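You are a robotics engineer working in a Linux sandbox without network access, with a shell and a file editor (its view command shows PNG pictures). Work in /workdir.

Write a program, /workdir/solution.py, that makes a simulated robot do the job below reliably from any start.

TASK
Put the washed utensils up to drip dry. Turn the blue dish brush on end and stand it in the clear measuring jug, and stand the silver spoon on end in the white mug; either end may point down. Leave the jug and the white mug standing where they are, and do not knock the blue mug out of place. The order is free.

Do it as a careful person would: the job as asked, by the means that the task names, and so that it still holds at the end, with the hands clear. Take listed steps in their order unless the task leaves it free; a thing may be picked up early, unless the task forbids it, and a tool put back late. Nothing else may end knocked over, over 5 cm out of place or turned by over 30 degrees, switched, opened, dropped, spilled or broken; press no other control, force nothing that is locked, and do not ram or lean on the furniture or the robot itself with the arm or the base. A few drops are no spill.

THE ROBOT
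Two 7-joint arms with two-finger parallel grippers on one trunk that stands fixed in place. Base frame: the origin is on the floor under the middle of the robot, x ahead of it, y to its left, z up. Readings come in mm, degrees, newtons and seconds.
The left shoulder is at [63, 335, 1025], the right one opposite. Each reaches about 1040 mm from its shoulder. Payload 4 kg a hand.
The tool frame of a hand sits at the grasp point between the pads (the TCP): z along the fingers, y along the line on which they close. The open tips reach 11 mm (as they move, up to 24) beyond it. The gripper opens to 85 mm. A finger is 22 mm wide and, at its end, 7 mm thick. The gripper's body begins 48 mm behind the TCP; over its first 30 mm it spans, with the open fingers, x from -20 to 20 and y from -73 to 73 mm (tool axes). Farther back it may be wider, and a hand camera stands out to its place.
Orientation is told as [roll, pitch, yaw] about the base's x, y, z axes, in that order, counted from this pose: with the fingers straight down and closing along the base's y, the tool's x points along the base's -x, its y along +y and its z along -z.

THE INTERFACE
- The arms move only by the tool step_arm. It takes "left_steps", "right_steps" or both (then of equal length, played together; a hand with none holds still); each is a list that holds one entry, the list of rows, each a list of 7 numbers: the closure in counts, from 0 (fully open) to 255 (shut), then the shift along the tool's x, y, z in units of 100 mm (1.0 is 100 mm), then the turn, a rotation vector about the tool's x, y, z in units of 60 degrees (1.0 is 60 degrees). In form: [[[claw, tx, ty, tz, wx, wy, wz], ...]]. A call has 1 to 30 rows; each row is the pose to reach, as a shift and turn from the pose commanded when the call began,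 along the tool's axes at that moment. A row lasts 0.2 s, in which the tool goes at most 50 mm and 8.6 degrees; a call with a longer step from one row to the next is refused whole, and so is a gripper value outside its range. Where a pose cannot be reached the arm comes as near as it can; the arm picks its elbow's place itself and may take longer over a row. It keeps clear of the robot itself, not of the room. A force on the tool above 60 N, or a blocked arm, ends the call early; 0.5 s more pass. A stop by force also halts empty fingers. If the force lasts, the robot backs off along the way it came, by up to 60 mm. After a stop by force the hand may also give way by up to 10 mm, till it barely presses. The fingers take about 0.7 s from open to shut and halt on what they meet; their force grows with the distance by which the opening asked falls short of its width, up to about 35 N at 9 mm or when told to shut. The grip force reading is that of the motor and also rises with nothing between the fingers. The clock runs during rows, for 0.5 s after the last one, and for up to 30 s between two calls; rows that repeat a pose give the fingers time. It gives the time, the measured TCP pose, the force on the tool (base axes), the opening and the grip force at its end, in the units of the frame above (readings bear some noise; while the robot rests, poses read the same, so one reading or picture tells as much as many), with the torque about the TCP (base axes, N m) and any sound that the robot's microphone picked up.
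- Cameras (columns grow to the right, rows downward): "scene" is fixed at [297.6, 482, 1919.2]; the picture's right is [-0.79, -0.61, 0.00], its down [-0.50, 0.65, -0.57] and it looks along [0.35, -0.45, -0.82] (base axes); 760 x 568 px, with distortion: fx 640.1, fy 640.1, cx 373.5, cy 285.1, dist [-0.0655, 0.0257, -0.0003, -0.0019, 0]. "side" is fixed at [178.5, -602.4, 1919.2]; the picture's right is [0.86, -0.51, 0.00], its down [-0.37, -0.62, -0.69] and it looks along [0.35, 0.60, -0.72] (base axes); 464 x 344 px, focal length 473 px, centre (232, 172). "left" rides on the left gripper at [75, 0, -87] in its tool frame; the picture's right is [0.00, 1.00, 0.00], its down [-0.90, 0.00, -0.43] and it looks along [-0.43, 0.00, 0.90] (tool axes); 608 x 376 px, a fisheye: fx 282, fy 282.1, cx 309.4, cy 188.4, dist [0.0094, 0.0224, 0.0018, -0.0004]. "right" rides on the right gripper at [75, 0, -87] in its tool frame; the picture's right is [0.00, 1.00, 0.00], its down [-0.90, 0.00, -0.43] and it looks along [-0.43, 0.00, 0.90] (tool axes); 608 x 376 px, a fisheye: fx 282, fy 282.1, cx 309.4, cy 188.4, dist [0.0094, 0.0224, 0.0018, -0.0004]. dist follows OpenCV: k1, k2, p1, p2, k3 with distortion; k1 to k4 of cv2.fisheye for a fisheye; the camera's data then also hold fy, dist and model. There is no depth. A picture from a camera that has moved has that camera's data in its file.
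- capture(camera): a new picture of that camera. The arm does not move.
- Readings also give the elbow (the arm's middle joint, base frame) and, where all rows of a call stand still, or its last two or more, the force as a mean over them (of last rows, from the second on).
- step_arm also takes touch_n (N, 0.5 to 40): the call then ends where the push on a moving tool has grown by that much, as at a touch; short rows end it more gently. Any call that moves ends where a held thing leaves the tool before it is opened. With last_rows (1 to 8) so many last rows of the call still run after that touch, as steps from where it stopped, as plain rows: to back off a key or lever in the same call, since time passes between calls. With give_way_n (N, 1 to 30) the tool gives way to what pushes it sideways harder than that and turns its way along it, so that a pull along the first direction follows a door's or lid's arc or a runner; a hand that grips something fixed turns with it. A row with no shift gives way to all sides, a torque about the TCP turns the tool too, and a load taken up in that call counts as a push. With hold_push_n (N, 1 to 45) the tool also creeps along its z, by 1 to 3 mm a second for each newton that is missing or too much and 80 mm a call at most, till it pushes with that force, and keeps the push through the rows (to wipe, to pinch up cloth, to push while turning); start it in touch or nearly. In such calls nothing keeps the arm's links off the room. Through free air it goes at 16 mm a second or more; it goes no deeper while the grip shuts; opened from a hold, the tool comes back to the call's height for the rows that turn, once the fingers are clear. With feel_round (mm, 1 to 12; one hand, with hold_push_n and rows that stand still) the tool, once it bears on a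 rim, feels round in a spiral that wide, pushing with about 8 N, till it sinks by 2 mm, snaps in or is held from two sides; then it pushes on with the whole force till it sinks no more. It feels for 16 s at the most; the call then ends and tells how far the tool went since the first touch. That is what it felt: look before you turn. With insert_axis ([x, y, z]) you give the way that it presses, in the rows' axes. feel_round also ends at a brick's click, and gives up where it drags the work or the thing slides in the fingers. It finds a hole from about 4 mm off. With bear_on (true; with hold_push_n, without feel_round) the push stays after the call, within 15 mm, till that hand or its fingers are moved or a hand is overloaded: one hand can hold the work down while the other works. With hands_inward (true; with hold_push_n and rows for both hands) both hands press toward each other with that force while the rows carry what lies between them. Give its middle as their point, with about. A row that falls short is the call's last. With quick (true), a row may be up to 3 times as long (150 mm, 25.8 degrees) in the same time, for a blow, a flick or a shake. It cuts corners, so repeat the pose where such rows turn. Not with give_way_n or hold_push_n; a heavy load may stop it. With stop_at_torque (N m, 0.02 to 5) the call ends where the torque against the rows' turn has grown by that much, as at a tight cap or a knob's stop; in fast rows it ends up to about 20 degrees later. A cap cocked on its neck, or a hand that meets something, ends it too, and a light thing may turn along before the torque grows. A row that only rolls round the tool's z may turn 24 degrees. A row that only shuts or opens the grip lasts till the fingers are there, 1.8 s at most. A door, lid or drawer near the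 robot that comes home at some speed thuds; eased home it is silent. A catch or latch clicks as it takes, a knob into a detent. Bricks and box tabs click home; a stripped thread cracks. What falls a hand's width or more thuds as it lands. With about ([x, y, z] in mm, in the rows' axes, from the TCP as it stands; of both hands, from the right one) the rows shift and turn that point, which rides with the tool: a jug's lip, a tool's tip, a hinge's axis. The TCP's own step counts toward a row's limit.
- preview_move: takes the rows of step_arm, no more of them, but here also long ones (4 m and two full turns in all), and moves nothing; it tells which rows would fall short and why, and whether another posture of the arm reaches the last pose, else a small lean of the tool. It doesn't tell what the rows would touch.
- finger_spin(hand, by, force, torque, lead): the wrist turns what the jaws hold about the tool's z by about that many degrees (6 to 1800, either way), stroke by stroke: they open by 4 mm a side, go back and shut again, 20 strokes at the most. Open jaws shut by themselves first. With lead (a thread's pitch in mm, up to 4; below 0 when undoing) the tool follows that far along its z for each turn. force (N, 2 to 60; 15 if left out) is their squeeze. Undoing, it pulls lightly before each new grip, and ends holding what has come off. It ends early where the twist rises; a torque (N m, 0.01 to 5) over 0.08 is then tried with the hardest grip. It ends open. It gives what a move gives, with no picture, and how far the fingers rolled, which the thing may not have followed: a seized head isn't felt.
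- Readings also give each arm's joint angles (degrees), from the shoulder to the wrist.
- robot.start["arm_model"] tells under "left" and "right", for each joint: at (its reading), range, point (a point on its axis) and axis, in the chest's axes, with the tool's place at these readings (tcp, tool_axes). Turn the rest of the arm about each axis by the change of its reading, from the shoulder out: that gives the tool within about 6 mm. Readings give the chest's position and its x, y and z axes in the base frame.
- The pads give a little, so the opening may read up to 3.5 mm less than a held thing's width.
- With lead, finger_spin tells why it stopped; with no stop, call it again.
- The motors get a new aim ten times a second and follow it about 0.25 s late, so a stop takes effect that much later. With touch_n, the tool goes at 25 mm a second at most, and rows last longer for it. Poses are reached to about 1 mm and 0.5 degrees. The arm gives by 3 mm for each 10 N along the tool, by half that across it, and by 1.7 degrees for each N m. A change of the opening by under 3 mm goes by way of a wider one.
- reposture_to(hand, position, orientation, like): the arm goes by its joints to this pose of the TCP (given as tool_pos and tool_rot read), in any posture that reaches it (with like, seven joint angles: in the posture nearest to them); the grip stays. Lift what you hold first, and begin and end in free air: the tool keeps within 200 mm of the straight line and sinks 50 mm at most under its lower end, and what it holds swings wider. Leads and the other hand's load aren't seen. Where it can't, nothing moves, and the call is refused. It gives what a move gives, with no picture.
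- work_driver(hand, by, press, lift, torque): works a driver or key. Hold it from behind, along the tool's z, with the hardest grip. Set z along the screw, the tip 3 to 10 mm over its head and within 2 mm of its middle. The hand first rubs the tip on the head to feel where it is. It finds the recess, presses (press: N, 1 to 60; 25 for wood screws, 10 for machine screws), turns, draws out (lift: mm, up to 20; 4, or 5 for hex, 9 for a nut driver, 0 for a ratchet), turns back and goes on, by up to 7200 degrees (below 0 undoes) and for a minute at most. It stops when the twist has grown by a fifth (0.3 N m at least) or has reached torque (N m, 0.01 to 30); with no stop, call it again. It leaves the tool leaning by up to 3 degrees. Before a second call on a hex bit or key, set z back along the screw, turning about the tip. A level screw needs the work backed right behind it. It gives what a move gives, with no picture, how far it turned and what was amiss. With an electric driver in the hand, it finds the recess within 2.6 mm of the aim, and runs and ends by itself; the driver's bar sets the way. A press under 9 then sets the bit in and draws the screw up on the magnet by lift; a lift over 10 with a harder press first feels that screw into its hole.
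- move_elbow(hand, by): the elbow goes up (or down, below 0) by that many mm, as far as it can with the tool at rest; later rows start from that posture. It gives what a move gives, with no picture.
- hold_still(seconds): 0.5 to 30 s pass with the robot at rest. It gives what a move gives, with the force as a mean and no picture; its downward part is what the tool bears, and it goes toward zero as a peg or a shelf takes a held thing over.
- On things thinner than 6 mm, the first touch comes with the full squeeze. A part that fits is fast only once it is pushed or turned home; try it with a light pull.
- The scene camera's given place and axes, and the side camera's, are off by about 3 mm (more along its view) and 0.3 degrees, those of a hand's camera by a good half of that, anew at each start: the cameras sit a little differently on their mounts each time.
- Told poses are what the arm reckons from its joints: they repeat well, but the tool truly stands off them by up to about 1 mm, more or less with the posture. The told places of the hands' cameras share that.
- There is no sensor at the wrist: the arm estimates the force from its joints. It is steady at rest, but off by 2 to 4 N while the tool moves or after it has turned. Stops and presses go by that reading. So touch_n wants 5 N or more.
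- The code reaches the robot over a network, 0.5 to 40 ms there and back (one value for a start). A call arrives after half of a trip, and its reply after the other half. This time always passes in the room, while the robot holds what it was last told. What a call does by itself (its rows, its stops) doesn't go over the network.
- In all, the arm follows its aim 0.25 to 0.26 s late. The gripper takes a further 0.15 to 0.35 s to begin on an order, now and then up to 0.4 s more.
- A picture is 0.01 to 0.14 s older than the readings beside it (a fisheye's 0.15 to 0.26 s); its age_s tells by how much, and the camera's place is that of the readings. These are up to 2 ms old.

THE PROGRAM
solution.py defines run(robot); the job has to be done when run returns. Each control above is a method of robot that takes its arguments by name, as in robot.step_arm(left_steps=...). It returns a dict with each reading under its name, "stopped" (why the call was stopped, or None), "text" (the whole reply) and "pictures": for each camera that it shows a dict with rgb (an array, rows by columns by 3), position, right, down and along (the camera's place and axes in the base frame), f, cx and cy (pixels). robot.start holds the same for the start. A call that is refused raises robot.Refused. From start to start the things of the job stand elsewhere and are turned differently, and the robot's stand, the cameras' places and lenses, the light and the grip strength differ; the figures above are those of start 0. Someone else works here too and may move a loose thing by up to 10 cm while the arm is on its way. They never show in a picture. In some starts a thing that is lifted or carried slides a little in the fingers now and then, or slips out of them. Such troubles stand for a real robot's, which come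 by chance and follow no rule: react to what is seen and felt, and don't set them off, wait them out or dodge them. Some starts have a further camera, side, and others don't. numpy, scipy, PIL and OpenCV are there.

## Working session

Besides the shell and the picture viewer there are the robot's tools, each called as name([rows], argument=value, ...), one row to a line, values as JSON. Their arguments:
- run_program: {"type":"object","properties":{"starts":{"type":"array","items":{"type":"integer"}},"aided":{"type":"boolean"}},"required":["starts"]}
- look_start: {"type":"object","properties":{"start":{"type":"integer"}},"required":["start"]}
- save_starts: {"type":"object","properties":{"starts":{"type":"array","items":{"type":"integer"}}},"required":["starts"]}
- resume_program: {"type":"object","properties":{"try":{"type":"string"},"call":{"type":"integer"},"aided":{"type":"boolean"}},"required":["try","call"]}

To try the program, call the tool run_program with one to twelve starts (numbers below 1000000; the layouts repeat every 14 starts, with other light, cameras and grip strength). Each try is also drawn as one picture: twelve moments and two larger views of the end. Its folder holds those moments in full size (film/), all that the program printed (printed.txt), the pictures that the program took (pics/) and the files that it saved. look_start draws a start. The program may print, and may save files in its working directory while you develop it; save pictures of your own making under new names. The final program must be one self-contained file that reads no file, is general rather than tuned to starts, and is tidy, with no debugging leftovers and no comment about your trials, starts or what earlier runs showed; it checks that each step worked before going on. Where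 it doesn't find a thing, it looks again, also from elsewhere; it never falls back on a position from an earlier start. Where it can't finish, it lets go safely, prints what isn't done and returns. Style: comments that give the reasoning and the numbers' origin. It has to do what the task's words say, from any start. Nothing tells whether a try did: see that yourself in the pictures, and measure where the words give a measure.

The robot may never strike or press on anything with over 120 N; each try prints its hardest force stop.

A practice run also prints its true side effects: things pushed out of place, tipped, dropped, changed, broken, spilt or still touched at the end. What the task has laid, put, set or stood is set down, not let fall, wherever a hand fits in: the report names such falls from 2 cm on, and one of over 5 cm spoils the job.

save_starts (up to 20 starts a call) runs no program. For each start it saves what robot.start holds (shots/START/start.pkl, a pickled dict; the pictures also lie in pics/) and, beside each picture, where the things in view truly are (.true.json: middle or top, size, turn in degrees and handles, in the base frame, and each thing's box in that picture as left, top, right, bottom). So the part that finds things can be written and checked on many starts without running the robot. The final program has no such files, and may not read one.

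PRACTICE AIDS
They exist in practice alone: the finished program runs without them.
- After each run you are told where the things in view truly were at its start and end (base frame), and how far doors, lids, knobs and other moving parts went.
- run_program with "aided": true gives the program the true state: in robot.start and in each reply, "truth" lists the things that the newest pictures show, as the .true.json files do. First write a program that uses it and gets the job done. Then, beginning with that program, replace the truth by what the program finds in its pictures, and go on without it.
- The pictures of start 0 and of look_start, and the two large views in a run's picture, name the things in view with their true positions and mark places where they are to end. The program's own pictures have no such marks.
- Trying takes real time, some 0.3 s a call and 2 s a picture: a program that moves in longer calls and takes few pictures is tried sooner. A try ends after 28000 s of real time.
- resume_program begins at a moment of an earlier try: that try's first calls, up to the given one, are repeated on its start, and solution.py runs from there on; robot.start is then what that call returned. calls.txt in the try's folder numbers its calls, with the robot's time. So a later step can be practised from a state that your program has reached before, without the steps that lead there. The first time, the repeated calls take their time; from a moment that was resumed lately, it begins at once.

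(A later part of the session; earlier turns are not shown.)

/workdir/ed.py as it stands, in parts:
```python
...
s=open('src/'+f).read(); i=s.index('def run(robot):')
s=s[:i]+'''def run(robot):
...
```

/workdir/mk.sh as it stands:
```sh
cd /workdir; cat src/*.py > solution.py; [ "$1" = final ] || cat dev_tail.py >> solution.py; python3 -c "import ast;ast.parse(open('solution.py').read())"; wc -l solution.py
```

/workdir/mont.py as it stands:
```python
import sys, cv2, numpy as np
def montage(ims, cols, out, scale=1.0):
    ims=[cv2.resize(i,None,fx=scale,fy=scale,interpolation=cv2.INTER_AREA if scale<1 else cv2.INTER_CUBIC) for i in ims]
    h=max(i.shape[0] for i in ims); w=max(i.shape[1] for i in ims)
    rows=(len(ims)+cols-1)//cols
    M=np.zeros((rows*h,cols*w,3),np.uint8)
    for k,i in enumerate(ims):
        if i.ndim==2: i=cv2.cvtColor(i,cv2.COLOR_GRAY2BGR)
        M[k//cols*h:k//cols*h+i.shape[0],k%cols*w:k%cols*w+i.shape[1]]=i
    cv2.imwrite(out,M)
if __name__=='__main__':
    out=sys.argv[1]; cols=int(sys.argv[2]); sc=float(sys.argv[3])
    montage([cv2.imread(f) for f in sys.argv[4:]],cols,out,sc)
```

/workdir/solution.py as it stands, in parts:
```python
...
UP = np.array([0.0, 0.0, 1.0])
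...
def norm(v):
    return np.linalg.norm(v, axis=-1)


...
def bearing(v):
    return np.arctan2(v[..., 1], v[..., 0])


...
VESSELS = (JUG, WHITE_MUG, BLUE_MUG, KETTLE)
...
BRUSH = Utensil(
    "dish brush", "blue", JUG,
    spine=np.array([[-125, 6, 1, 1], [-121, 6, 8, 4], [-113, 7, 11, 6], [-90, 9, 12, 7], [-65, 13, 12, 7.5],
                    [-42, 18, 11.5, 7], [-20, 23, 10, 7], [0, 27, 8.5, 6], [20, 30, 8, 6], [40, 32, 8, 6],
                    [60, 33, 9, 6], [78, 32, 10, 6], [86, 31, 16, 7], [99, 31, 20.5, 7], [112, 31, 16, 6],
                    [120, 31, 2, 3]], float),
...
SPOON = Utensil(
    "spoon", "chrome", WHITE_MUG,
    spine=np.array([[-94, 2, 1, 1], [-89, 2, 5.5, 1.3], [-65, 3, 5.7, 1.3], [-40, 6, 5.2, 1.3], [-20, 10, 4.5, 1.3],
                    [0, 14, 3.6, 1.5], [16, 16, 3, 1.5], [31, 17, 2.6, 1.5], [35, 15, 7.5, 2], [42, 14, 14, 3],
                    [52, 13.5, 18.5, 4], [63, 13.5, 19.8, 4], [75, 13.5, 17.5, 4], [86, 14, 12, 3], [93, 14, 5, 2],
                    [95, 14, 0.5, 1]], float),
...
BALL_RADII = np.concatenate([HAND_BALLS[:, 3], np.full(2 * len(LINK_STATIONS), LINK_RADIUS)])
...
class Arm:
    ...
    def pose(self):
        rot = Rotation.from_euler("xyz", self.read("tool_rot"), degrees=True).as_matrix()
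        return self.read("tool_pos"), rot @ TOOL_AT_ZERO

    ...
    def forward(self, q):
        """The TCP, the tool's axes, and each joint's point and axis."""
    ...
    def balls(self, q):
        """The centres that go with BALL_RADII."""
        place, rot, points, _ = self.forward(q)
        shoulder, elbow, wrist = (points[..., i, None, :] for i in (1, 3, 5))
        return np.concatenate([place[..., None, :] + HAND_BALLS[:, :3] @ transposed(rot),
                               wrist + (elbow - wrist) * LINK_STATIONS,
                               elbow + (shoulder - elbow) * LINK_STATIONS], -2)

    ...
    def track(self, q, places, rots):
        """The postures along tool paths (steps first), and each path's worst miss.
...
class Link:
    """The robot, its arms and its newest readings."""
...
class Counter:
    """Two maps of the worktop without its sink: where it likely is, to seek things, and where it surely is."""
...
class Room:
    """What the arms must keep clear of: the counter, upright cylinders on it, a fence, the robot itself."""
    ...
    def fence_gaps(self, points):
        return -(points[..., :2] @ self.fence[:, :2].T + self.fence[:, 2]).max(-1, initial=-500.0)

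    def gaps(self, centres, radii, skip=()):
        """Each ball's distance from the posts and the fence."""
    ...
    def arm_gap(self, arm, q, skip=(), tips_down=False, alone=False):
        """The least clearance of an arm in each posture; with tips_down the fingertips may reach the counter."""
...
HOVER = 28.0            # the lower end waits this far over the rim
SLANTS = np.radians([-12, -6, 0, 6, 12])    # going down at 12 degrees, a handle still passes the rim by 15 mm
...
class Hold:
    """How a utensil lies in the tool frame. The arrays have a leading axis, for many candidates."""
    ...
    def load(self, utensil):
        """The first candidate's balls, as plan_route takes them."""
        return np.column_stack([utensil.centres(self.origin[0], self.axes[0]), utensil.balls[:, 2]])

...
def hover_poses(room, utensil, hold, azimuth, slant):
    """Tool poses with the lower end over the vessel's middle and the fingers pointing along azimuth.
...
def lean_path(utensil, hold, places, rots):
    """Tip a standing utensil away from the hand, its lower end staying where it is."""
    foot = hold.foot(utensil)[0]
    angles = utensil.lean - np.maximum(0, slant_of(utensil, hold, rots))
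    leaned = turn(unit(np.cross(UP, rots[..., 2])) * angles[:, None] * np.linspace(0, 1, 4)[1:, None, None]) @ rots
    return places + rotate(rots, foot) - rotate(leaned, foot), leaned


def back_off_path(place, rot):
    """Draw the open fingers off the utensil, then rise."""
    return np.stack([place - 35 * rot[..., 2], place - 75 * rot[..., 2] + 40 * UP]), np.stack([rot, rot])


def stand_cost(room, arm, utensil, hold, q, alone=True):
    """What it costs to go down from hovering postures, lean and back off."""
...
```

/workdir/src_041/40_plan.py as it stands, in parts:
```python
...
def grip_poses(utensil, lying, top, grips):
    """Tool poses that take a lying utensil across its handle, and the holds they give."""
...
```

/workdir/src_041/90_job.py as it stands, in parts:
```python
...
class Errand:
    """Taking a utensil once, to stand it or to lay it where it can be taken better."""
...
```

```bash
cd /workdir && cat src/00_head.py src/05_things.py src/20_arm.py
```

```text
"""Stand the dish brush in the measuring jug and the spoon in the white mug.

The hands' cameras survey the counter, and the known shapes of the things are fitted to their pictures. Each
utensil is then looked at closely, gripped across its handle, turned head down over its vessel, lowered till it
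touches the bottom, leant toward the rim and let go. Every step is checked by touch or sight; after a setback
(a slip, a thing moved) the utensil is sought again and the errand begins anew.

Lengths are in mm and angles in radians, in the base frame, unless a name or comment says otherwise.
"""
from copy import copy
from dataclasses import dataclass
from functools import cached_property
from itertools import combinations, islice

import cv2
import numpy as np
from scipy import ndimage
from scipy.spatial import ConvexHull
from scipy.spatial.transform import Rotation, Slerp

UP = np.array([0.0, 0.0, 1.0])


class Setback(Exception):
    """A step did not work out; the caller looks again and has another go."""


class Slip(Setback):
    """A held thing was lost. That comes by chance, and says nothing against the plan."""


# ---------------------------------------------------------------- geometry

def norm(v):
    return np.linalg.norm(v, axis=-1)


def unit(v):
    v = np.asarray(v, float)
    return v / (norm(v)[..., None] + 1e-12)


def turn(rotvec):
    """Rotation matrices for rotation vectors of any leading shape."""
    rotvec = np.asarray(rotvec, float)
    return Rotation.from_rotvec(rotvec.reshape(-1, 3)).as_matrix().reshape(rotvec.shape + (3,))


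def turn_vector(matrix):
    return Rotation.from_matrix(matrix.reshape(-1, 3, 3)).as_rotvec().reshape(matrix.shape[:-1])


def rotate(matrix, v):
    return (matrix @ np.asarray(v, float)[..., None])[..., 0]


def transposed(matrix):
    return np.swapaxes(matrix, -1, -2)


def heading(angle):
    """Level unit vectors at these angles from the base's x."""
    return np.stack([np.cos(angle), np.sin(angle), np.zeros_like(angle, float)], -1)


def bearing(v):
    return np.arctan2(v[..., 1], v[..., 0])


def bell(distance, width):
    return np.exp(-(distance / width) ** 2)


def grid(*axes):
    """All combinations, one to a row."""
    return np.stack(np.meshgrid(*axes, indexing="ij"), -1).reshape(-1, len(axes))


def at_height(places, z):
    return np.concatenate([places[..., :2], np.full(places.shape[:-1] + (1,), z)], -1)


RING = heading(np.linspace(0, 2 * np.pi, 16, endpoint=False))


# ---------------------------------------------------------------- the things (shapes measured on close pictures)

@dataclass(frozen=True, eq=False)
class Vessel:
    name: str
    look: str               # "clear", "blue" or "white"
    foot_radius: float
    rim_radius: float
    height: float
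    floor: float            # height of the inside bottom
    handle: np.ndarray      # rows of distance from the axis and height, along the handle's middle
    posts: tuple            # upright cylinders that cover it: distance toward the handle, radius, height
    least_score: float      # about two thirds of what a clear view of it scores


@dataclass(frozen=True, eq=False)
class Utensil:
    """Its own frame lies on the counter under its middle, x toward the head and z up.

    A lying pose is the x and y of its middle, its yaw, and its roll: after a fall it may lie any side up.
    """
    name: str
    look: str               # "blue" or "chrome"
    vessel: Vessel
    spine: np.ndarray       # rows of x, z, half width and half thickness along it
    keel: tuple             # one more such row, for what the head stands on
    neck: float             # x where the head begins
    balance: float          # x of its centre of mass
    rolls: tuple            # degrees at which it can also come to rest
    balls: np.ndarray       # rows of x, z and radius that cover it
    grips: tuple            # to stand it by, head down: x of each grip, and a cost
    other_grips: tuple      # x of further grips, to lay it elsewhere by
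    tilts: tuple            # degrees by which the fingers may point toward the head, the best first
    lean: float             # from the middle of the vessel's bottom to just short of its rim
    blind_cost: float       # of a grip from which the hand's camera doesn't see the head
    least_score: float      # about two thirds of what a clear view of it scores

    def point(self, x):
        """The middle of the handle at x."""
        return np.stack([x, 0 * x, np.interp(x, self.spine[:, 0], self.spine[:, 1])], -1)

    def tangent(self, x):
        return unit(self.point(x + 10) - self.point(x - 10))

    def width(self, x, closing):
        """What fingers feel that grip it at x, closing along this direction of its frame."""
        section = [np.interp([x - 8, x + 8], self.spine[:, 0], half).max() for half in self.spine.T[2:]]
        return 2 * norm(closing[..., 1:] * section)

    @cached_property
    def stations(self):
        """The spine's rows at even steps along the outline."""
        way = np.concatenate([[0], np.cumsum(norm(np.diff(self.spine[:, ::2], axis=0)))])
        return np.column_stack([np.interp(np.linspace(0, way[-1], 38), way, column) for column in self.spine.T])

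    @cached_property
    def rests(self):
        """Rolls, and for each the pitch and the height of its middle where its centre of mass lies lowest."""
        x, z, half_width, half_thickness = np.vstack([self.stations, self.keel]).T
        rolls, slopes = np.linspace(0, 2 * np.pi, 72, endpoint=False), np.linspace(-0.25, 0.25, 101)
        cos, sin = np.cos(rolls)[:, None], np.sin(rolls)[:, None]
        underside = (z - self.middle) * cos - np.hypot(half_width * sin, half_thickness * cos)
        support = (underside[:, None] - slopes[:, None] * (x - self.balance)).min(-1)
        slope = slopes[support.argmax(1)]
        return rolls, np.arctan(slope), slope * self.balance - support.max(1)

    @property
    def middle(self):
        return (self.spine[:, 1] + self.spine[:, 3]).max() / 2

    def lying_frames(self, poses, top):
        """Its origins and axes in lying poses."""
        rolls, pitches, heights = self.rests
        pitch, height = (np.interp(poses[..., 3], rolls, values, period=2 * np.pi) for values in (pitches, heights))
        axes = Rotation.from_euler("ZYX", np.stack([poses[..., 2], pitch, poses[..., 3]], -1)).as_matrix()
        return at_height(poses, top) + np.multiply.outer(height, UP) - self.middle * axes[..., 2], axes

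    def centres(self, origins, axes):
        """Where its balls are, for frames of any leading shape."""
        return origins[..., None, :] + np.insert(self.balls[:, :2], 1, 0, axis=1) @ transposed(axes)


MUG_HANDLE = np.array([[44, 80], [56, 82], [67, 74], [72, 58], [68, 41], [56, 30], [44, 28]], float)
MUG_POSTS = ((0, 39, 95), (60, 19, 88))
WHITE_MUG = Vessel("white mug", "white", 38, 39, 95, 10, MUG_HANDLE, MUG_POSTS, 0.5)
BLUE_MUG = Vessel("blue mug", "blue", 38, 39, 95, 10, MUG_HANDLE, MUG_POSTS, 0.7)
JUG = Vessel("measuring jug", "clear", 48, 60, 145, 7,
             np.array([[66, 133], [80, 134], [92, 130], [96, 110], [96, 85], [95, 60], [94, 40]], float),
             ((0, 60, 145), (83, 19, 142), (-56, 16, 145)), 0.33)
KETTLE = Vessel("kettle", "white", 88, 65, 215, 0,
                np.array([[75, 195], [105, 197], [128, 188], [135, 150], [133, 110], [125, 70], [95, 55]], float),
                ((0, 92, 220), (0, 25, 248), (115, 35, 212)), 0.45)
VESSELS = (JUG, WHITE_MUG, BLUE_MUG, KETTLE)

# The nearer the head it is taken, the deeper it lies in the pads and the better it is balanced; at -53 the
# fingers still end 20 mm over the jug's rim. It goes head down, since head up it would lean by over 40 degrees.
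BRUSH = Utensil(
    "dish brush", "blue", JUG,
    spine=np.array([[-125, 6, 1, 1], [-121, 6, 8, 4], [-113, 7, 11, 6], [-90, 9, 12, 7], [-65, 13, 12, 7.5],
                    [-42, 18, 11.5, 7], [-20, 23, 10, 7], [0, 27, 8.5, 6], [20, 30, 8, 6], [40, 32, 8, 6],
                    [60, 33, 9, 6], [78, 32, 10, 6], [86, 31, 16, 7], [99, 31, 20.5, 7], [112, 31, 16, 6],
                    [120, 31, 2, 3]], float),
    keel=(100, 3, 24, 3), neck=70, balance=15, rolls=(-140, -100, 100, 140),
    balls=np.array([[-113, 7, 12], [-78, 11, 13], [-42, 18, 12], [-8, 25, 11], [26, 31, 10], [60, 33, 11],
                    [100, 19, 26]], float),
    grips=((-53, 0.0), (-70, 3.0)), other_grips=(15, -30, 40, 58, -65, -90, -110),
    tilts=(12, 22, 2, 32, -8, -18), lean=np.radians(19), blind_cost=0.0, least_score=0.37)

# The handle lies flat at its end, so it is taken where it has risen to 9 mm; that is still
# 120 mm from the bowl's tip, and the mug is 85 mm deep.
SPOON = Utensil(
    "spoon", "chrome", WHITE_MUG,
    spine=np.array([[-94, 2, 1, 1], [-89, 2, 5.5, 1.3], [-65, 3, 5.7, 1.3], [-40, 6, 5.2, 1.3], [-20, 10, 4.5, 1.3],
                    [0, 14, 3.6, 1.5], [16, 16, 3, 1.5], [31, 17, 2.6, 1.5], [35, 15, 7.5, 2], [42, 14, 14, 3],
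                    [52, 13.5, 18.5, 4], [63, 13.5, 19.8, 4], [75, 13.5, 17.5, 4], [86, 14, 12, 3], [93, 14, 5, 2],
                    [95, 14, 0.5, 1]], float),
    keel=(63, 6, 10, 6), neck=30, balance=25, rolls=(180,),
    balls=np.array([[-88, 2, 6], [-60, 4, 6], [-32, 8, 6], [-4, 13, 6], [25, 17, 6], [60, 12, 19],
                    [84, 13, 10]], float),
    grips=((-26, 0.0), (-38, 2.5)), other_grips=(-5, 18, -35, -60, -82),
    tilts=(12, 22, 2, 30), lean=np.radians(20), blind_cost=2.0, least_score=0.3)


# ---------------------------------------------------------------- arms

TOOL_AT_ZERO = np.diag([-1.0, 1.0, -1.0])       # the tool's axes where roll, pitch and yaw read 0
FULL_OPENING = 85.0
TIP_REACH = 24.0                                # the most that the fingertips stand beyond the TCP
FINGER_HALF_WIDTH = 11.0
CAMERA_PLACE = np.array([75.0, 0.0, -87.0])     # the hand's camera, in the tool frame
CAMERA_AXES = np.array([[0, 1, 0], [-0.902, 0, -0.431], [-0.431, 0, 0.902]])

# Balls (x, y, z, radius in the tool frame) that cover the hand, measured on pictures of it.
HAND_BALLS = np.array([
    [0, 24, 8, 14], [0, -24, 8, 14],                                    # fingertips, half open
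    [0, 34, -24, 20], [0, -34, -24, 20], [0, 48, -64, 25], [0, -48, -64, 25],      # their links
    [0, 0, -78, 35], [0, 0, -120, 44], [0, 0, -170, 44], [0, 0, -220, 44],         # body
    [0, 0, -265, 44], [0, 0, -309, 50],                                 # wrist
    [80, 0, -99, 27], [58, 24, -150, 28], [58, -24, -150, 28], [-40, 0, -102, 28],  # camera, boxes
], float)
TIP_BALLS, FINGER_BALLS = 2, 6
LINK_RADIUS = 52.0
LINK_STATIONS = np.linspace(0, 1, 6)[:, None]
BALL_RADII = np.concatenate([HAND_BALLS[:, 3], np.full(2 * len(LINK_STATIONS), LINK_RADIUS)])
FELL_SHORT = "the arm fell short"


def rows_needed(places, rots):
    """For each step of tool paths, at just under a row's limits of 50 mm and 8.6 degrees."""
    angles = np.degrees(norm(turn_vector(transposed(rots[:-1]) @ rots[1:])))
    return np.maximum(norm(np.diff(places, axis=0)) / 44, angles / 7.5)


class Arm:
    """One arm: its kinematics (for whole batches of postures) and its moves."""

    def __init__(self, link, name):
        self.link, self.name = link, name
        start = link.robot.start
        model = start["arm_model"][name]
        chest, origin = np.array(start["chest axes"]).T, np.array(start["chest position"])
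        self.zero = np.radians(model["at"])
        self.low, self.high = np.radians(model["range"]).T
        self.points = np.array(model["point"]) @ chest.T + origin
        self.axes = unit(model["axis"]) @ chest.T
        self.crosses = np.cross(np.eye(3), self.axes[:, None])
        self.tcp = chest @ model["tcp"] + origin
        self.tool = Rotation.from_matrix(chest @ np.array(model["tool_axes"]).T).as_matrix()
        self.shoulder = self.points[1]
        self.claw = 0

    def read(self, what):
        return np.array(self.link.latest[f"{self.name}_{what}"], float)

    @property
    def joints(self):
        return np.radians(self.read("joint angles"))

    @property
    def pose(self):
        rot = Rotation.from_euler("xyz", self.read("tool_rot"), degrees=True).as_matrix()
        return self.read("tool_pos"), rot @ TOOL_AT_ZERO

    @property
    def opening(self):
        return float(self.read("gripper_width"))

    @property
    def holding(self):
        """The thinnest that can be between the fingers is the spoon's handle on edge, 2.6 mm."""
        return self.claw == 255 and self.opening > 1.2

    def forward(self, q):
        """The TCP, the tool's axes, and each joint's point and axis."""
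        change = q - self.zero
        rot, shift, points, axes = np.eye(3), np.zeros(change.shape[:-1] + (3,)), [], []
        for i, cross in enumerate(self.crosses):
            points.append(rot @ self.points[i] + shift)
            angle = change[..., i, None, None]
            rot = rot @ (np.eye(3) + np.sin(angle) * cross + (1 - np.cos(angle)) * (cross @ cross))
            axes.append(rot @ self.axes[i])
            shift = points[-1] - rot @ self.points[i]
        return rot @ self.tcp + shift, rot @ self.tool, np.stack(points, -2), np.stack(axes, -2)

    def balls(self, q):
        """The centres that go with BALL_RADII."""
        place, rot, points, _ = self.forward(q)
        shoulder, elbow, wrist = (points[..., i, None, :] for i in (1, 3, 5))
        return np.concatenate([place[..., None, :] + HAND_BALLS[:, :3] @ transposed(rot),
                               wrist + (elbow - wrist) * LINK_STATIONS,
                               elbow + (shoulder - elbow) * LINK_STATIONS], -2)

    def strain(self, q):
        """Near 0 with the joints mid-range; 1 for each joint at its end."""
        return (((2 * q - self.low - self.high) / (self.high - self.low)) ** 8).sum(-1)

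    def step(self, q, place, rot, relax=0.0):
        """One least-squares step toward a pose, and the miss before it (a radian counts 300 mm).

        With relax, the arm's spare freedom raises the elbow and leaves the joints' ends.
        """
        now, now_rot, points, axes = self.forward(q)
        miss = np.concatenate([(place - now) / 300, turn_vector(rot @ transposed(now_rot))], -1)
        size = norm(miss)
        miss *= np.minimum(1, 0.4 / (size + 1e-9))[..., None]
        columns = np.concatenate([np.cross(axes, now[..., None, :] - points) / 300, axes], -1)
        wish = np.zeros_like(q)
        if relax:
            wish -= 1.5 * relax * ((2 * q - self.low - self.high) / (self.high - self.low)) ** 5
            lever = points[..., 3:4, :] - points[..., :3, :]
            wish[..., :3] += relax * np.cross(axes[..., :3, :], lever)[..., 2] / 420
        jacobian = transposed(columns)
        rest = miss - rotate(jacobian, wish)
        change = wish + (columns @ np.linalg.solve(jacobian @ columns + 1e-3 * np.eye(6), rest[..., None]))[..., 0]
        # Plans stay a degree off the joints' ends, but a real joint may already stand there.
        return np.clip(q + change, np.minimum(q, self.low + 0.02), np.maximum(q, self.high - 0.02)), 300 * size

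    def solve(self, place, rot):
        """Elbow-up postures for a batch of poses, and by how much each misses."""
        q = np.tile(np.radians([0.0, 25, 0, 75, 0, 60, 0]), (len(place), 1))
        home = self.forward(q[0])[0]
        q[:, 0] = (bearing(place - self.shoulder) - bearing(home - self.shoulder)) * self.axes[0, 2]
        _, guess, _, axes = self.forward(q)
        roll = turn_vector(rot @ transposed(guess))
        q[:, 6] = np.clip((roll * axes[:, 6]).sum(-1), self.low[6] + 0.3, self.high[6] - 0.3)
        for k in range(45):
            q, miss = self.step(q, place, rot, relax=0.15 if k < 36 else 0.0)
        return q, miss

    def track(self, q, places, rots):
        """The postures along tool paths (steps first), and each path's worst miss.

        The controller follows rows by the least change of its joints, so doing the same here
        tells where the elbow and the wrist will be.
        """
        q = np.broadcast_to(q, places.shape[1:-1] + (7,))
        postures, worst = [], 0.0
        for place, rot in zip(places, rots):
            for _ in range(3):
                q, miss = self.step(q, place, rot)
            postures.append(q)
            worst = np.maximum(worst, miss)
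        return np.array(postures), worst

    def _rows(self, places, rots, **options):
        here, rot = self.pose
        shifts, turns = (places - here) @ rot / 100, np.degrees(turn_vector(rot.T @ rots)) / 60
        rows = [[self.claw, *shift.tolist(), *w.tolist()] for shift, w in zip(shifts, turns)]
        return self.link.call("step_arm", **{f"{self.name}_steps": [rows]}, **options)

    def follow(self, places, rots, pace=1.0, **options):
        """Go from here along a path; pace 1 is just under a row's limit. Tells why it stopped, if it did."""
        here, rot = self.pose
        places, rots = np.concatenate([[here], places]), np.concatenate([[rot], rots])
        done = np.concatenate([[0], np.cumsum(rows_needed(places, rots) + 1e-6)])
        marks = np.linspace(0, done[-1], int(np.ceil(done[-1] / pace)) + 1)[1:]
        places = np.stack([np.interp(marks, done, column) for column in places.T], -1)
        rots = Slerp(done, Rotation.from_matrix(rots))(marks).as_matrix()
        # Rows are turns from the call's first pose, so one call must stay under half a turn.
        for part in np.array_split(np.arange(len(marks)), int(np.ceil(len(marks) / min(30, 21 / pace)))):
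            stopped = self._rows(places[part], rots[part], **options)["stopped"]
            if stopped:
                return stopped
            if norm(self.pose[0] - places[part[-1]]) > 12:
                return FELL_SHORT
        return None

    def reposture(self, q):
        """Go to a posture by a way of the controller's own choice."""
        place, rot = self.forward(q)[:2]
        angles = Rotation.from_matrix(rot @ TOOL_AT_ZERO).as_euler("xyz", degrees=True)
        self.link.call("reposture_to", hand=self.name, position=place.tolist(), orientation=angles.tolist(),
                       like=np.degrees(q).tolist())

    def shift(self, by, pace=0.5, **options):
        here, rot = self.pose
        return self.follow([here + by], [rot], pace, **options)

    def feel_down(self, depth):
        """Go down by depth at most; tells whether the tool came to bear on something.

        The estimated force drifts by as much as a touch, so only a second stop at the same height counts.
        """
        goal, last = self.pose[0][2] - depth, np.inf
        while self.pose[0][2] > goal + 1 and self.shift((goal - self.pose[0][2]) * UP, 0.08, touch_n=5):
            if last - self.pose[0][2] < 2.5:
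                return True
            last = self.pose[0][2]
        return False

    def set_opening(self, width):
        self.claw = int(round(255 * (1 - width / FULL_OPENING)))
        self.link.call("step_arm", **{f"{self.name}_steps": [[[self.claw, 0, 0, 0, 0, 0, 0]] * 2]})


class Link:
    """The robot, its arms and its newest readings."""

    def __init__(self, robot):
        self.robot, self.latest = robot, robot.start
        self.arms = [Arm(self, "left"), Arm(self, "right")]
        self.fixed_cameras = [name for name in ("scene", "side") if name in robot.start["pictures"]]

    def call(self, control, **arguments):
        self.latest = getattr(self.robot, control)(**arguments)
        return self.latest

    def other(self, arm):
        return self.arms[1 - self.arms.index(arm)]
```

```bash
cd /workdir && cat >> dev_tail.py <<'E'

_D=[]
_lu=Errand.line_up
def _line_up(s):
    r=s.room
    _D.append(dict(start={k:v for k,v in s.link.robot.start.items() if k not in('pictures','truth')},latest={k:v for k,v in s.link.latest.items() if k not in('pictures','truth')},
        fence=r.fence,top=r.top,posts={t.name:p for t,p in r.posts.items()},vessels={t.name:p for t,p in r.vessels.items()},arm=s.arm.name,u=s.utensil.name,
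        hold=(s.hold.origin,s.hold.axes,s.hold.grip),planned=(lambda h:(h.origin,h.axes,h.grip))(grip_poses(s.utensil,s.lookout.lying[s.utensil],r.top,s.way.grip)[2]),
        counter={k:v for k,v in vars(r.counter).items()}))
    pickle.dump(_D,open('lineup.pkl','wb'))
    return _lu(s)
Errand.line_up=_line_up
E
sh mk.sh
```

```text
1954 solution.py
```

run_program(starts=[247], aided=true)

```text
start 247: the program ran to its end; ended at 490 s after 247 calls; force stops 0; side effects: none; picture: runs/042_start247/film.png
truly, at the start (base frame, mm): dish brush middle [567.0, 377.0, 930.0], turned 177.0 degrees; measuring jug middle [695.0, 723.0, 982.0], turned 171.0 degrees; spoon middle [635.0, 202.0, 919.0], turned 12.0 degrees; mug middle [456.0, 256.0, 957.0], turned 69.0 degrees; mug middle [308.0, 318.0, 957.0], turned 153.0 degrees; kettle lid middle [355.0, 591.0, 1125.0], turned to -0.0 degrees (shut 0.0, open 82.0); kettle switch middle [407.0, 493.0, 948.0], turned to 0.0 degrees (shut 0.0, open 14.0); kettle middle [383.0, 590.0, 1024.0], turned 0.0 degrees; kettle base middle [352.0, 590.0, 921.0], turned 0.0 degrees
truly, at the end (base frame, mm): dish brush middle [718.0, 744.0, 1037.0], turned -94.0 degrees; measuring jug middle [695.0, 723.0, 982.0], turned 171.0 degrees; spoon middle [447.0, 266.0, 993.0], turned -84.0 degrees; mug middle [456.0, 256.0, 957.0], turned 69.0 degrees; mug middle [308.0, 318.0, 957.0], turned 153.0 degrees; kettle lid middle [355.0, 591.0, 1125.0], turned to -0.0 degrees (shut 0.0, open 82.0); kettle middle [383.0, 590.0, 1024.0], turned 0.0 degrees; kettle switch middle [407.0, 493.0, 948.0], turned to 0.0 degrees (shut 0.0, open 14.0); kettle base middle [352.0, 590.0, 921.0], turned 0.0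 degrees
truly, parts that move: kettle lid turns from 0 (shut) to 82 (open) degrees: -0 at the start, -0 to -0 on the way, -0 at the end; kettle switch turns from 0 (shut) to 14 (open) degrees: 0 at the start, 0 to 0 on the way, 0 at the end; tap spout turns from 0 (shut) to 60 (open) degrees: 0 at the start, 0 to 0 on the way, 0 at the end; top sink unit drawer slides from 0 (shut) to 475 (open) mm: 0 at the start, 0 to 0 on the way, 0 at the end; second sink unit drawer slides from 0 (shut) to 475 (open) mm: 0 at the start, 0 to 0 on the way, 0 at the end
   #4 vessel err measuring jug [-0.  8.]
   #4d 0.77e4 #4s 0.48e3 top910 #6d 0.72e2 WAY 3.7l x-53 t12 s-1 #7d 0.61e3 #7d 0.54e6 touch-20 top909.8 w24.5 STOP stopped in row 10 (left hand): the held thing left the tool; SLIP h62/121 in157 went22 t115
Setback: the dish brush slipped out of the fingers
   #10d 0.66e7 WAY 8.0l x15 t0 s-1 RELAY k0 #11d 0.63e2 #11d 0.56e3 touch-20 top909.8 w17.3 free-0 t175
   #13d 0.64e6 WAY 3.9l x-53 t12 s-1 #14d 0.59e6 #14d 0.58e10 touch-20 SLIP h41/68 in151 went16 t228
Setback: the dish brush slipped out of the fingers
   #17d 0.69e6 WAY 4.8l x-53 t12 s-1 #18d 0.59e6 #18d 0.55e11 touch-20 top909.7 w24.7 STOP stopped in row 8 (left hand): the held thing left the tool;  SLIP h61/110 in185 went57 t288
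Setback: the dish brush slipped out of the fingers
   #21d 0.74e8 WAY 5.9l x-53 t12 s-1 #22d 0.60e7 #22d 0.56e10 touch-21 top909.9 w24.7 noaim #23held4 0.69tip7 d9/7 sl-0 touch-33 #26std 0.69 t378
   #28s 0.46e1 WAY 2.9r x-26 t22 s1 #29s 0.50e1 touch-20 top909.9 w10.1 noroutel noroutel noroutel noroutel noroutel #30held2 0.63tip2 d3/2 sl0 touch-18 #33sts 0.58 t468
Done: the dish brush stands in the measuring jug.
Done: the spoon stands in the white mug.
   #35std 0.70
```

```bash
cd /workdir && cp sol_041.py solution.py; cat lib.py; ls runs/042_start247; cat > t30.py <<'E'
from lib import *
import pickle,types
def rebuild(d):
    robot=types.SimpleNamespace(start=dict(d['start'],pictures={}))
    link=Link(robot); link.latest=d['latest']; room=Room(link); room.fence=d['fence']; room.top=d['top']
    T={t.name:t for t in VESSELS+(BRUSH,SPOON)}
    room.posts={T[k]:v for k,v in d['posts'].items()}; room.vessels={T[k]:v for k,v in d['vessels'].items()}
    c=Counter.__new__(Counter); c.__dict__.update(d['counter']); room.counter=c
    arm=[a for a in link.arms if a.name==d['arm']][0]
    return room,arm,T[d['u']],Hold(*d['hold']),Hold(*d['planned'])
def diag(room,arm,u,hold):
    place,rot=arm.pose
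    places,rots=hover_poses(room,u,hold,np.full(len(SLANTS),bearing(rot[:,2])),SLANTS)
    (q,),miss=arm.track(arm.joints,places[None],rots[None])
    print('dist',norm(places-place).round(),'miss',miss.round(1),'cost',stand_cost(room,arm,u,hold,q).round(1))
    v=u.vessel
    P,R=arm.forward(q)[:2]
    down=P-np.linspace(0,HOVER+v.height-v.floor,6)[:,None,None]*UP,np.stack([R]*6)
    lean=lean_path(u,hold,down[0][-1],R); back=back_off_path(lean[0][-1],lean[1][-1])
    post,miss=arm.track(q,*(np.concatenate(p) for p in zip(down,lean,back)))
    print('miss',miss.round(1)); print(room.arm_gap(arm,post,(u,),alone=True).round().T)
    c=arm.balls(post)
    print('fence',(room.fence_gaps(c)-BALL_RADII).min(-1).round().min(0),(room.fence_gaps(c)-BALL_RADII).min(0).argmin(-1))
    f=room.fence; room.fence=np.zeros((0,3)); allp=room.posts
    for t,p in allp.items():
        room.posts={t:p}; g=room.gaps(c,BALL_RADII); print(t.name,g.min((0,-1)).round(),g.min(0).argmin(-1))
    room.posts=allp; room.fence=f
    print(np.degrees(post[:,2]).round())
if __name__=='__main__':
    for d in pickle.load(open(sys.argv[1],'rb')):
        room,arm,u,hold,planned=rebuild(d); print(u.name,arm.name,arm.pose[0],{k.name:v.round(1) for k,v in room.vessels.items()})
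        for h in (planned,hold): diag(room,arm,u,h)
        print(np.degrees(arm.low),np.degrees(arm.high))
E
python3 t30.py runs/042_start247/lineup.pkl | head -70
```

```text
import pickle,glob,time,sys
from mont import montage
for f in sorted(glob.glob('src/*.py')):
    if not f.startswith('src/9'): exec(compile(open(f).read(),f,'exec'))
class Rb: start=pickle.load(open('shots/0/start.pkl','rb'))
LINK=Link(Rb)
def runs(pat='runs/01[2-4]_start*/data.pkl',only=None):
    for f in sorted(glob.glob(pat),key=lambda f:int(f.split('start')[1].split('/')[0])):
        n=int(f.split('start')[1].split('/')[0])
        if only is None or n in only: yield n,pickle.load(open(f,'rb'))
def views(s,cams=None):
    LINK.latest=s['latest']; out=[]
    for c,p in s['pics'].items():
        if cams is None or c in cams:
            v=View(LINK,c,p); v.rgb=p['rgb']; out.append(v)
    return out
def g8(a,lo,hi): return np.clip((a-lo)/(hi-lo)*255,0,255).astype(np.uint8)
HANDS=('left','right')
calls.txt
data.pkl
film
film.png
lineup.pkl
pics
printed.txt
solution.py
dish brush left [ 705.   710.5 1263.2] {'measuring jug': array([707.9, 721.4,   3.1]), 'white mug': array([448.6, 237.2,   1.2]), 'blue mug': array([324.1, 306.9,   2.6]), 'kettle': array([346.9, 590.6,   6.2])}
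dist [33. 17.  2. 16. 32.] miss [0.8 0.1 0.  0.1 1.7] cost [5.7 3.1 1.4 3.5 5.7]
miss [0.1 0.1 0.1 0.1 0.1]
[[63. 63. 63. 63. 52. 20. 23. 28. 27. 38. 63.]
 [63. 63. 63. 63. 56. 23. 28. 27. 25. 39. 63.]
 [55. 55. 55. 55. 53. 28. 27. 25. 19. 38. 63.]
 [44. 44. 44. 44. 44. 27. 25. 24. 19. 38. 63.]
 [33. 33. 33. 33. 33. 25. 24. 22. 19. 38. 63.]]
fence [42. 32. 19. 19. 19.] [0 0 0 0 0]
measuring jug [20. 23. 21. 21. 21.] [2 3 1 1 1]
white mug [111. 141. 170. 193. 202.] [18 18 18 24 24]
blue mug [76. 83. 89. 93. 96.] [25 25 25 25 25]
kettle [126. 129. 113. 113. 114.] [ 5 24 24 24 24]
spoon [145. 182. 221. 260. 299.] [16 16 16 16 16]
[[   4.   45.   31.   49.   57.   63.  -84.]
 [   6.   46.   32.   55.   59.   60.  -90.]
 [   7.   47.   33.   59.   60.   58.  -95.]
 [   7.   49.   34.   62.   61.   56. -100.]
 [   8.   51.   35.   65.   62.   55. -105.]
 [   9.   53.   35.   68.   63.   53. -110.]
 [   4.   51.   31.   63.   58.   53. -100.]
 [  -2.   50.   25.   57.   51.   55.  -90.]
 [  -8.   50.   20.   49.   45.   58.  -81.]
 [  -5.   48.   20.   51.   45.   61.  -81.]
 [  -2.   45.   19.   46.   44.   68.  -76.]]
dist [26. 11.  9. 25. 41.] miss [0.4 0.  0.  0.4 3.7] cost [5.2 2.9 2.5 4.6 7. ]
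miss [0.1 0.1 0.1 0.1 0.3]
[[63. 63. 63. 63. 57. 24. 29. 32. 27. 42. 63.]
 [60. 60. 60. 60. 56. 28. 32. 27. 25. 42. 63.]
 [49. 49. 49. 49. 49. 32. 28. 25. 11. 34. 57.]
 [38. 38. 38. 38. 38. 28. 27. 21. 11. 34. 57.]
 [27. 27. 27. 27. 27. 27. 22. 16. 11. 34. 58.]]
fence [36. 25. 11. 11. 11.] [0 0 0 0 0]
measuring jug [24. 27. 22. 22. 22.] [3 1 1 1 1]
white mug [124. 154. 183. 196. 204.] [18 18 18 24 24]
blue mug [79. 85. 91. 94. 95.] [25 25 25 25 25]
kettle [129. 122. 105. 105. 105.] [ 5 24 24 24 24]
spoon [161. 199. 238. 277. 316.] [16 16 16 16 16]
[[   2.   45.   29.   45.   54.   64.  -82.]
 [   3.   46.   31.   51.   56.   61.  -88.]
 [   5.   47.   32.   56.   57.   59.  -93.]
 [   6.   48.   33.   60.   59.   57.  -98.]
 [   6.   50.   34.   63.   60.   55. -103.]
 [   7.   52.   34.   65.   61.   53. -108.]
 [   2.   51.   29.   60.   55.   54.  -98.]
 [  -4.   50.   24.   54.   49.   56.  -88.]
 [ -10.   51.   19.   45.   42.   60.  -79.]
 [  -7.   49.   19.   47.   43.   62.  -79.]
 [  -5.   46.   18.   41.   42.   70.  -74.]]
[-175. -126. -175.    2. -175. -117. -175.] [175. 126. 175. 145. 175. 117. 175.]
spoon right [ 450.6  220.1 1160.1] {'measuring jug': array([707.9, 721.4,   3.1]), 'white mug': array([448.3, 238.1,   1.2]), 'blue mug': array([324.1, 306.9,   2.6]), 'kettle': array([346.9, 590.6,   6.2])}
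dist [26. 13.  1. 11. 24.] miss [0.9 0.1 0.  0.1 0.7] cost [5.4 2.9 1.  3.1 5.2]
miss [0.2 0.2 0.2 0.1 0.1]
[[63. 63. 63. 63. 43. 20. 24. 25. 26. 42. 63.]
 [63. 63. 63. 63. 46. 23. 25. 26. 25. 44. 63.]
 [63. 63. 63. 63. 48. 25. 26. 25. 22. 45. 63.]
 [63. 63. 63. 63. 48. 26. 25. 24. 22. 45. 63.]
 [63. 63. 63. 63. 48. 25. 24. 23. 22. 45. 63.]]
fence [ 78. 106. 131. 151. 159.] [21 21 21 16 16]
measuring jug [448. 448. 438. 438. 438.] [16  1  1  1  1]
white mug [20. 23. 22. 22. 22.] [1 0 0 0 0]
blue mug [76. 69. 63. 63. 63.] [0 0 0 0 0]
kettle [253. 241. 229. 229. 229.] [0 0 0 0 0]
dish brush [412. 402. 393. 393. 393.] [1 1 1 1 1]
[[  17.   32.  -24.   84.  -70.   50.  -76.]
 [  16.   33.  -25.   86.  -72.   48.  -72.]
 [  16.   35.  -25.   88.  -74.   47.  -67.]
 [  15.   37.  -26.   90.  -76.   46.  -63.]
 [  15.   39.  -27.   91.  -78.   44.  -59.]
 [  15.   41.  -27.   93.  -80.   43.  -54.]
```

```bash
cd /workdir && cat src/25_view.py src/27_counter.py
```

```text
# ---------------------------------------------------------------- pictures

def blur(image, sigma):
    return cv2.GaussianBlur(image, (0, 0), sigma)


def look_up(image, pixels):
    """An image's values at pixels; 0 off the picture."""
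    count = pixels.size // 2
    table = np.resize(pixels, (count // 1024 + 1, 1024, 2))     # OpenCV takes at most 32766 rows or columns
    values = cv2.remap(image, table, None, cv2.INTER_LINEAR).reshape((-1,) + image.shape[2:])
    return values[:count].reshape(pixels.shape[:-1] + image.shape[2:])


class View:
    """A picture, its lens, and the part of it that the robot doesn't hide."""

    def __init__(self, link, camera, picture):
        self.camera = camera
        self.eye = np.array(picture["position"], float)
        self.axes = np.array([picture["right"], picture["down"], picture["along"]], float)
        self.focal = np.array([picture["f"], picture.get("fy", picture["f"])])
        self.centre = np.array([picture["cx"], picture["cy"]])
        self.fisheye = picture.get("model") == "fisheye"
        self.dist = np.array(picture.get("dist", np.zeros(5)), float)
        # Logarithms turn light and colour cast into offsets, which differences cancel; 8 tames the grain in black.
        self.log = np.log(np.asarray(picture["rgb"], np.float32) + 8)
        self.grey = self.log.mean(-1)
        self.soft = blur(self.grey, 2.5)
        self.unclipped = blur(self.log.max(-1), 1.2) < np.log(250 + 8)     # a full channel falsifies the colour
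        self.clear = np.ones(self.grey.shape, np.float32)
        if self.fisheye:
            rows, columns = np.indices(self.grey.shape)
            self.clear[np.hypot(columns - self.centre[0], rows - self.centre[1]) > 1.1 * self.focal[0]] = 0
        for arm in link.arms:
            self._hide(arm)

    def _hide(self, arm):
        place, rot = arm.pose
        reach = np.interp(arm.opening, [18, 52, FULL_OPENING], [TIP_REACH, 20.5, 11.5])
        pad = arm.opening / 2
        for side in (1, -1):
            for box in ((-12, 12), (pad, pad + 10), (-28, reach + 1)), ((-21, 21), (pad + 1, 75), (-78, reach - 38)):
                self._cover(place + np.array(np.meshgrid(*box)).reshape(3, -1).T * [1, side, 1] @ rot.T)
        if arm.name == self.camera:
            self._cover(place + np.array(np.meshgrid((0, 38), (-45, 45), (-78, -69))).reshape(3, -1).T @ rot.T)
            return
        for centre, radius in zip(arm.balls(arm.joints)[FINGER_BALLS:], BALL_RADII[FINGER_BALLS:]):
            self._cover(centre + (radius + 6) * unit(np.cross(RING @ self.axes, centre - self.eye)))

    def without(self, solids):
        """This view with blue things hidden, and these convex sets of points."""
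        view = copy(self)
        view.blue, view.edges, view.glint = self.blue, self.edges, self.glint
        view.clear = self.clear * (blur(self.blue, 3) < 0.05)
        for points in solids:
            view._cover(points)
        return view

    def _cover(self, points):
        pixels = self.project(points)
        pixels = pixels[pixels[:, 0] > -1000]
        if len(pixels) > 2:
            cv2.fillConvexPoly(self.clear, cv2.convexHull(pixels.round().astype(np.int32)), 0)

    @cached_property
    def colour(self):
        """The picture with its cast taken out; most of a kitchen is grey."""
        colour = self.log - self.grey[..., None]
        bright = self.unclipped & (self.grey >= np.median(self.grey[self.unclipped]))
        return colour - np.median(colour[bright & (self.clear > 0)], 0)

    @cached_property
    def blue(self):
        """0 to 1; blue plastic and glaze reflect at least 1.5 times as much blue as red."""
        return np.clip((blur(self.colour[..., 2] - self.colour[..., 0], 0.7) - 0.12) / 0.3, 0, 1) * self.clear

    @cached_property
    def tint(self):
        """About 1 through the jug, whose plastic lets 2 % more green pass than red and blue.

        The weights cancel a change from warm to cool light. Black is too grainy to tell, and blue would count too.
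        """
        tint = blur(self.colour @ np.float32([-0.7, 1, -0.3]), 1.2) / 0.022
        telling = self.unclipped & (blur(self.grey, 1.2) > np.log(60)) & (blur(self.blue, 2) < 0.04)
        return np.clip(tint, -0.4, 1.3) * telling * self.clear

    @cached_property
    def edges(self):
        """How well the picture runs along one direction at each pixel, as a vector at twice its angle.

        It is blind to which side is the brighter, as chrome needs, and speckle runs every way and averages out.
        """
        down, right = np.gradient(blur(self.grey, 0.6))
        tensor = blur(np.stack([down * down - right * right, -2 * down * right, down * down + right * right], -1), 1.3)
        grain = np.median(tensor[..., 2][self.clear > 0])
        return tensor[..., :2] / (tensor[..., 2:] + grain) * self.clear[..., None]

    @cached_property
    def unlined(self):
        """1 where no edge runs."""
        return self.clear * (norm(blur(self.edges, 2.5)) < 0.4)

    @cached_property
    def glint(self):
        """Contrast of a few pixels' size that runs in more than one direction, as in a spoon's bowl."""
        down, right = np.gradient(blur(self.grey, 1.2))
        a, b, c = (blur(product, 2.5) for product in (down * down, down * right, right * right))
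        least = (a + c) / 2 - np.hypot((a - c) / 2, b)
        return least / (least + 4 * np.median(least[self.clear > 0])) * self.clear

    def along(self, lines):
        """For each piece of polylines: how well the picture runs along it, from -1 to 1."""
        pixels = self.project(lines)
        right, down = np.moveaxis(np.diff(pixels, axis=-2), -1, 0)
        edges = look_up(self.edges, (pixels[..., 1:, :] + pixels[..., :-1, :]) / 2)
        fit = edges[..., 0] * (right * right - down * down) + edges[..., 1] * 2 * right * down
        return fit / (right * right + down * down + 1)

    def project(self, points):
        """The pixels of points; far off the picture for those beyond the lens model's range."""
        x, y, z = np.moveaxis(((points - self.eye) @ self.axes.T).astype(np.float32), -1, 0)
        k = self.dist.tolist()
        if self.fisheye:
            radius = np.hypot(x, y) + 1e-6
            angle = np.arctan2(radius, z)
            square = angle * angle
            gain = angle * (1 + square * (k[0] + square * (k[1] + square * (k[2] + square * k[3])))) / radius
            x, y, outside = x * gain, y * gain, angle > 1.6
        else:
            x, y = x / np.maximum(z, 1), y / np.maximum(z, 1)
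            square = x * x + y * y
            gain = 1 + square * (k[0] + square * (k[1] + square * k[4]))
            x, y, outside = (x * gain + 2 * k[2] * x * y + k[3] * (square + 2 * x * x),
                             y * gain + k[2] * (square + 2 * y * y) + 2 * k[3] * x * y, square > 1.5)
        pixels = (np.stack([x, y], -1) * self.focal + self.centre).astype(np.float32)
        pixels[outside] = -2000
        return pixels

    def sample(self, image, points):
        return look_up(image, self.project(points))


# ---------------------------------------------------------------- the counter

USUAL_TOP = 900.0       # a kitchen counter's standard height, until this one's is measured
CELL = 2.0              # the size of the counter's speckles
SLACK = 3               # cells by which two cameras may disagree; each is about 3 mm off at this range


def speckle(view, plane):
    """The fine grain that a view shows on a level grid, scaled to the same strength everywhere."""
    grey = view.sample(view.grey, plane)
    grain = blur(grey, 0.9) - blur(grey, 3)
    return grain / np.sqrt(blur(grain * grain, 4) + 1e-5) * (view.sample(view.unlined, plane) > 0.99)


def level_grid(middle, half_size, z):
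    steps = np.arange(-half_size, half_size, CELL)
    return at_height(grid(steps, steps) + middle[:2], z).reshape(len(steps), len(steps), 3)


def far_pairs(views, plane):
    """The speckles of each two views that are far enough apart to tell heights."""
    grains = [(view.eye, speckle(view, plane)) for view in views]
    return [(a, b) for (eye, a), (other_eye, b) in combinations(grains, 2) if norm(eye - other_eye) > 120]


def measure_top(views, middle):
    """The height at which the views' speckles agree best round this place."""
    heights = USUAL_TOP + np.arange(-70, 71, 2.5)
    agreement = [sum(cv2.matchTemplate(a, b[SLACK:-SLACK, SLACK:-SLACK], cv2.TM_CCORR).max()
                     for a, b in far_pairs(views, level_grid(middle, 220, z))) for z in heights]
    return heights[np.argmax(ndimage.gaussian_filter1d(agreement, 2.0))]


def depth_in(mask):
    return cv2.distanceTransform(np.pad(mask, 1).astype(np.uint8), cv2.DIST_L2, 5)[1:-1, 1:-1] * CELL


def rounded(mask, radius):
    """The part of a mask that discs of this radius can cover."""
    return cv2.distanceTransform((depth_in(mask) < radius).astype(np.uint8), cv2.DIST_L2, 5) <= radius / CELL


def signed_depth(mask):
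    return depth_in(mask) - cv2.distanceTransform((~mask).astype(np.uint8), cv2.DIST_L2, 5) * CELL


def bare_counter(views, plane):
    """Where on a level grid the views show the same speckles."""
    match = np.zeros(plane.shape[:2], np.float32)
    for a, b in far_pairs(views, plane):
        for shift in grid(*[range(-SLACK, SLACK + 1)] * 2):
            match = np.maximum(match, cv2.blur(a * np.roll(b, shift, (0, 1)), (17, 17)))
    # Chance matches come in small patches.
    parts, _ = ndimage.label(rounded(match > 0.5, 12))
    return (parts > 0) & (np.bincount(parts.ravel())[parts] * CELL ** 2 > 3000)


class Counter:
    """Two maps of the worktop without its sink: where it likely is, to seek things, and where it surely is."""

    def __init__(self, plane, bare):
        self.plane, self.bare, self.middle = plane, bare, plane[bare].mean(0)
        corners = cv2.convexHull(np.argwhere(bare)[:, ::-1].astype(np.int32))
        self.hull = cv2.fillConvexPoly(np.zeros(bare.shape, np.uint8), corners, 1) > 0
        # A gap as small as a mug's is likely counter, and one as narrow as a utensil's surely.
        gaps = self.hull & ~bare
        likely = self.hull & ~ndimage.binary_propagation(depth_in(gaps) > 85, mask=rounded(gaps, 65))
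        self.likely, self.sure = signed_depth(likely), signed_depth(likely & ~rounded(~bare, 50))

    def under(self, points):
        """This counter, with the patches that things lying at these points hide from the speckle match."""
        hidden = (norm(self.plane[:, :, None, :2] - points[:, :2]) < 35).any(-1)
        return Counter(self.plane, self.bare | hidden & self.hull)

    def inland(self, points, surely=False):
        """How far points lie inside the counter's edge; below 0 outside."""
        index = np.clip(((points[..., :2] - self.plane[0, 0, :2]) / CELL).astype(int), 0, len(self.plane) - 1)
        return (self.sure if surely else self.likely)[index[..., 0], index[..., 1]]

    def places(self, pitch, inland):
        step = round(pitch / CELL)
        return self.plane[::step, ::step, :2][self.likely[::step, ::step] > inland]


def map_counter(views, middle):
    """The Counter round this place, or None if the views don't show it."""
    plane = level_grid(middle, 620, measure_top(views, middle))
    bare = bare_counter(views, plane)
    return Counter(plane, bare) if bare.any() else None
```

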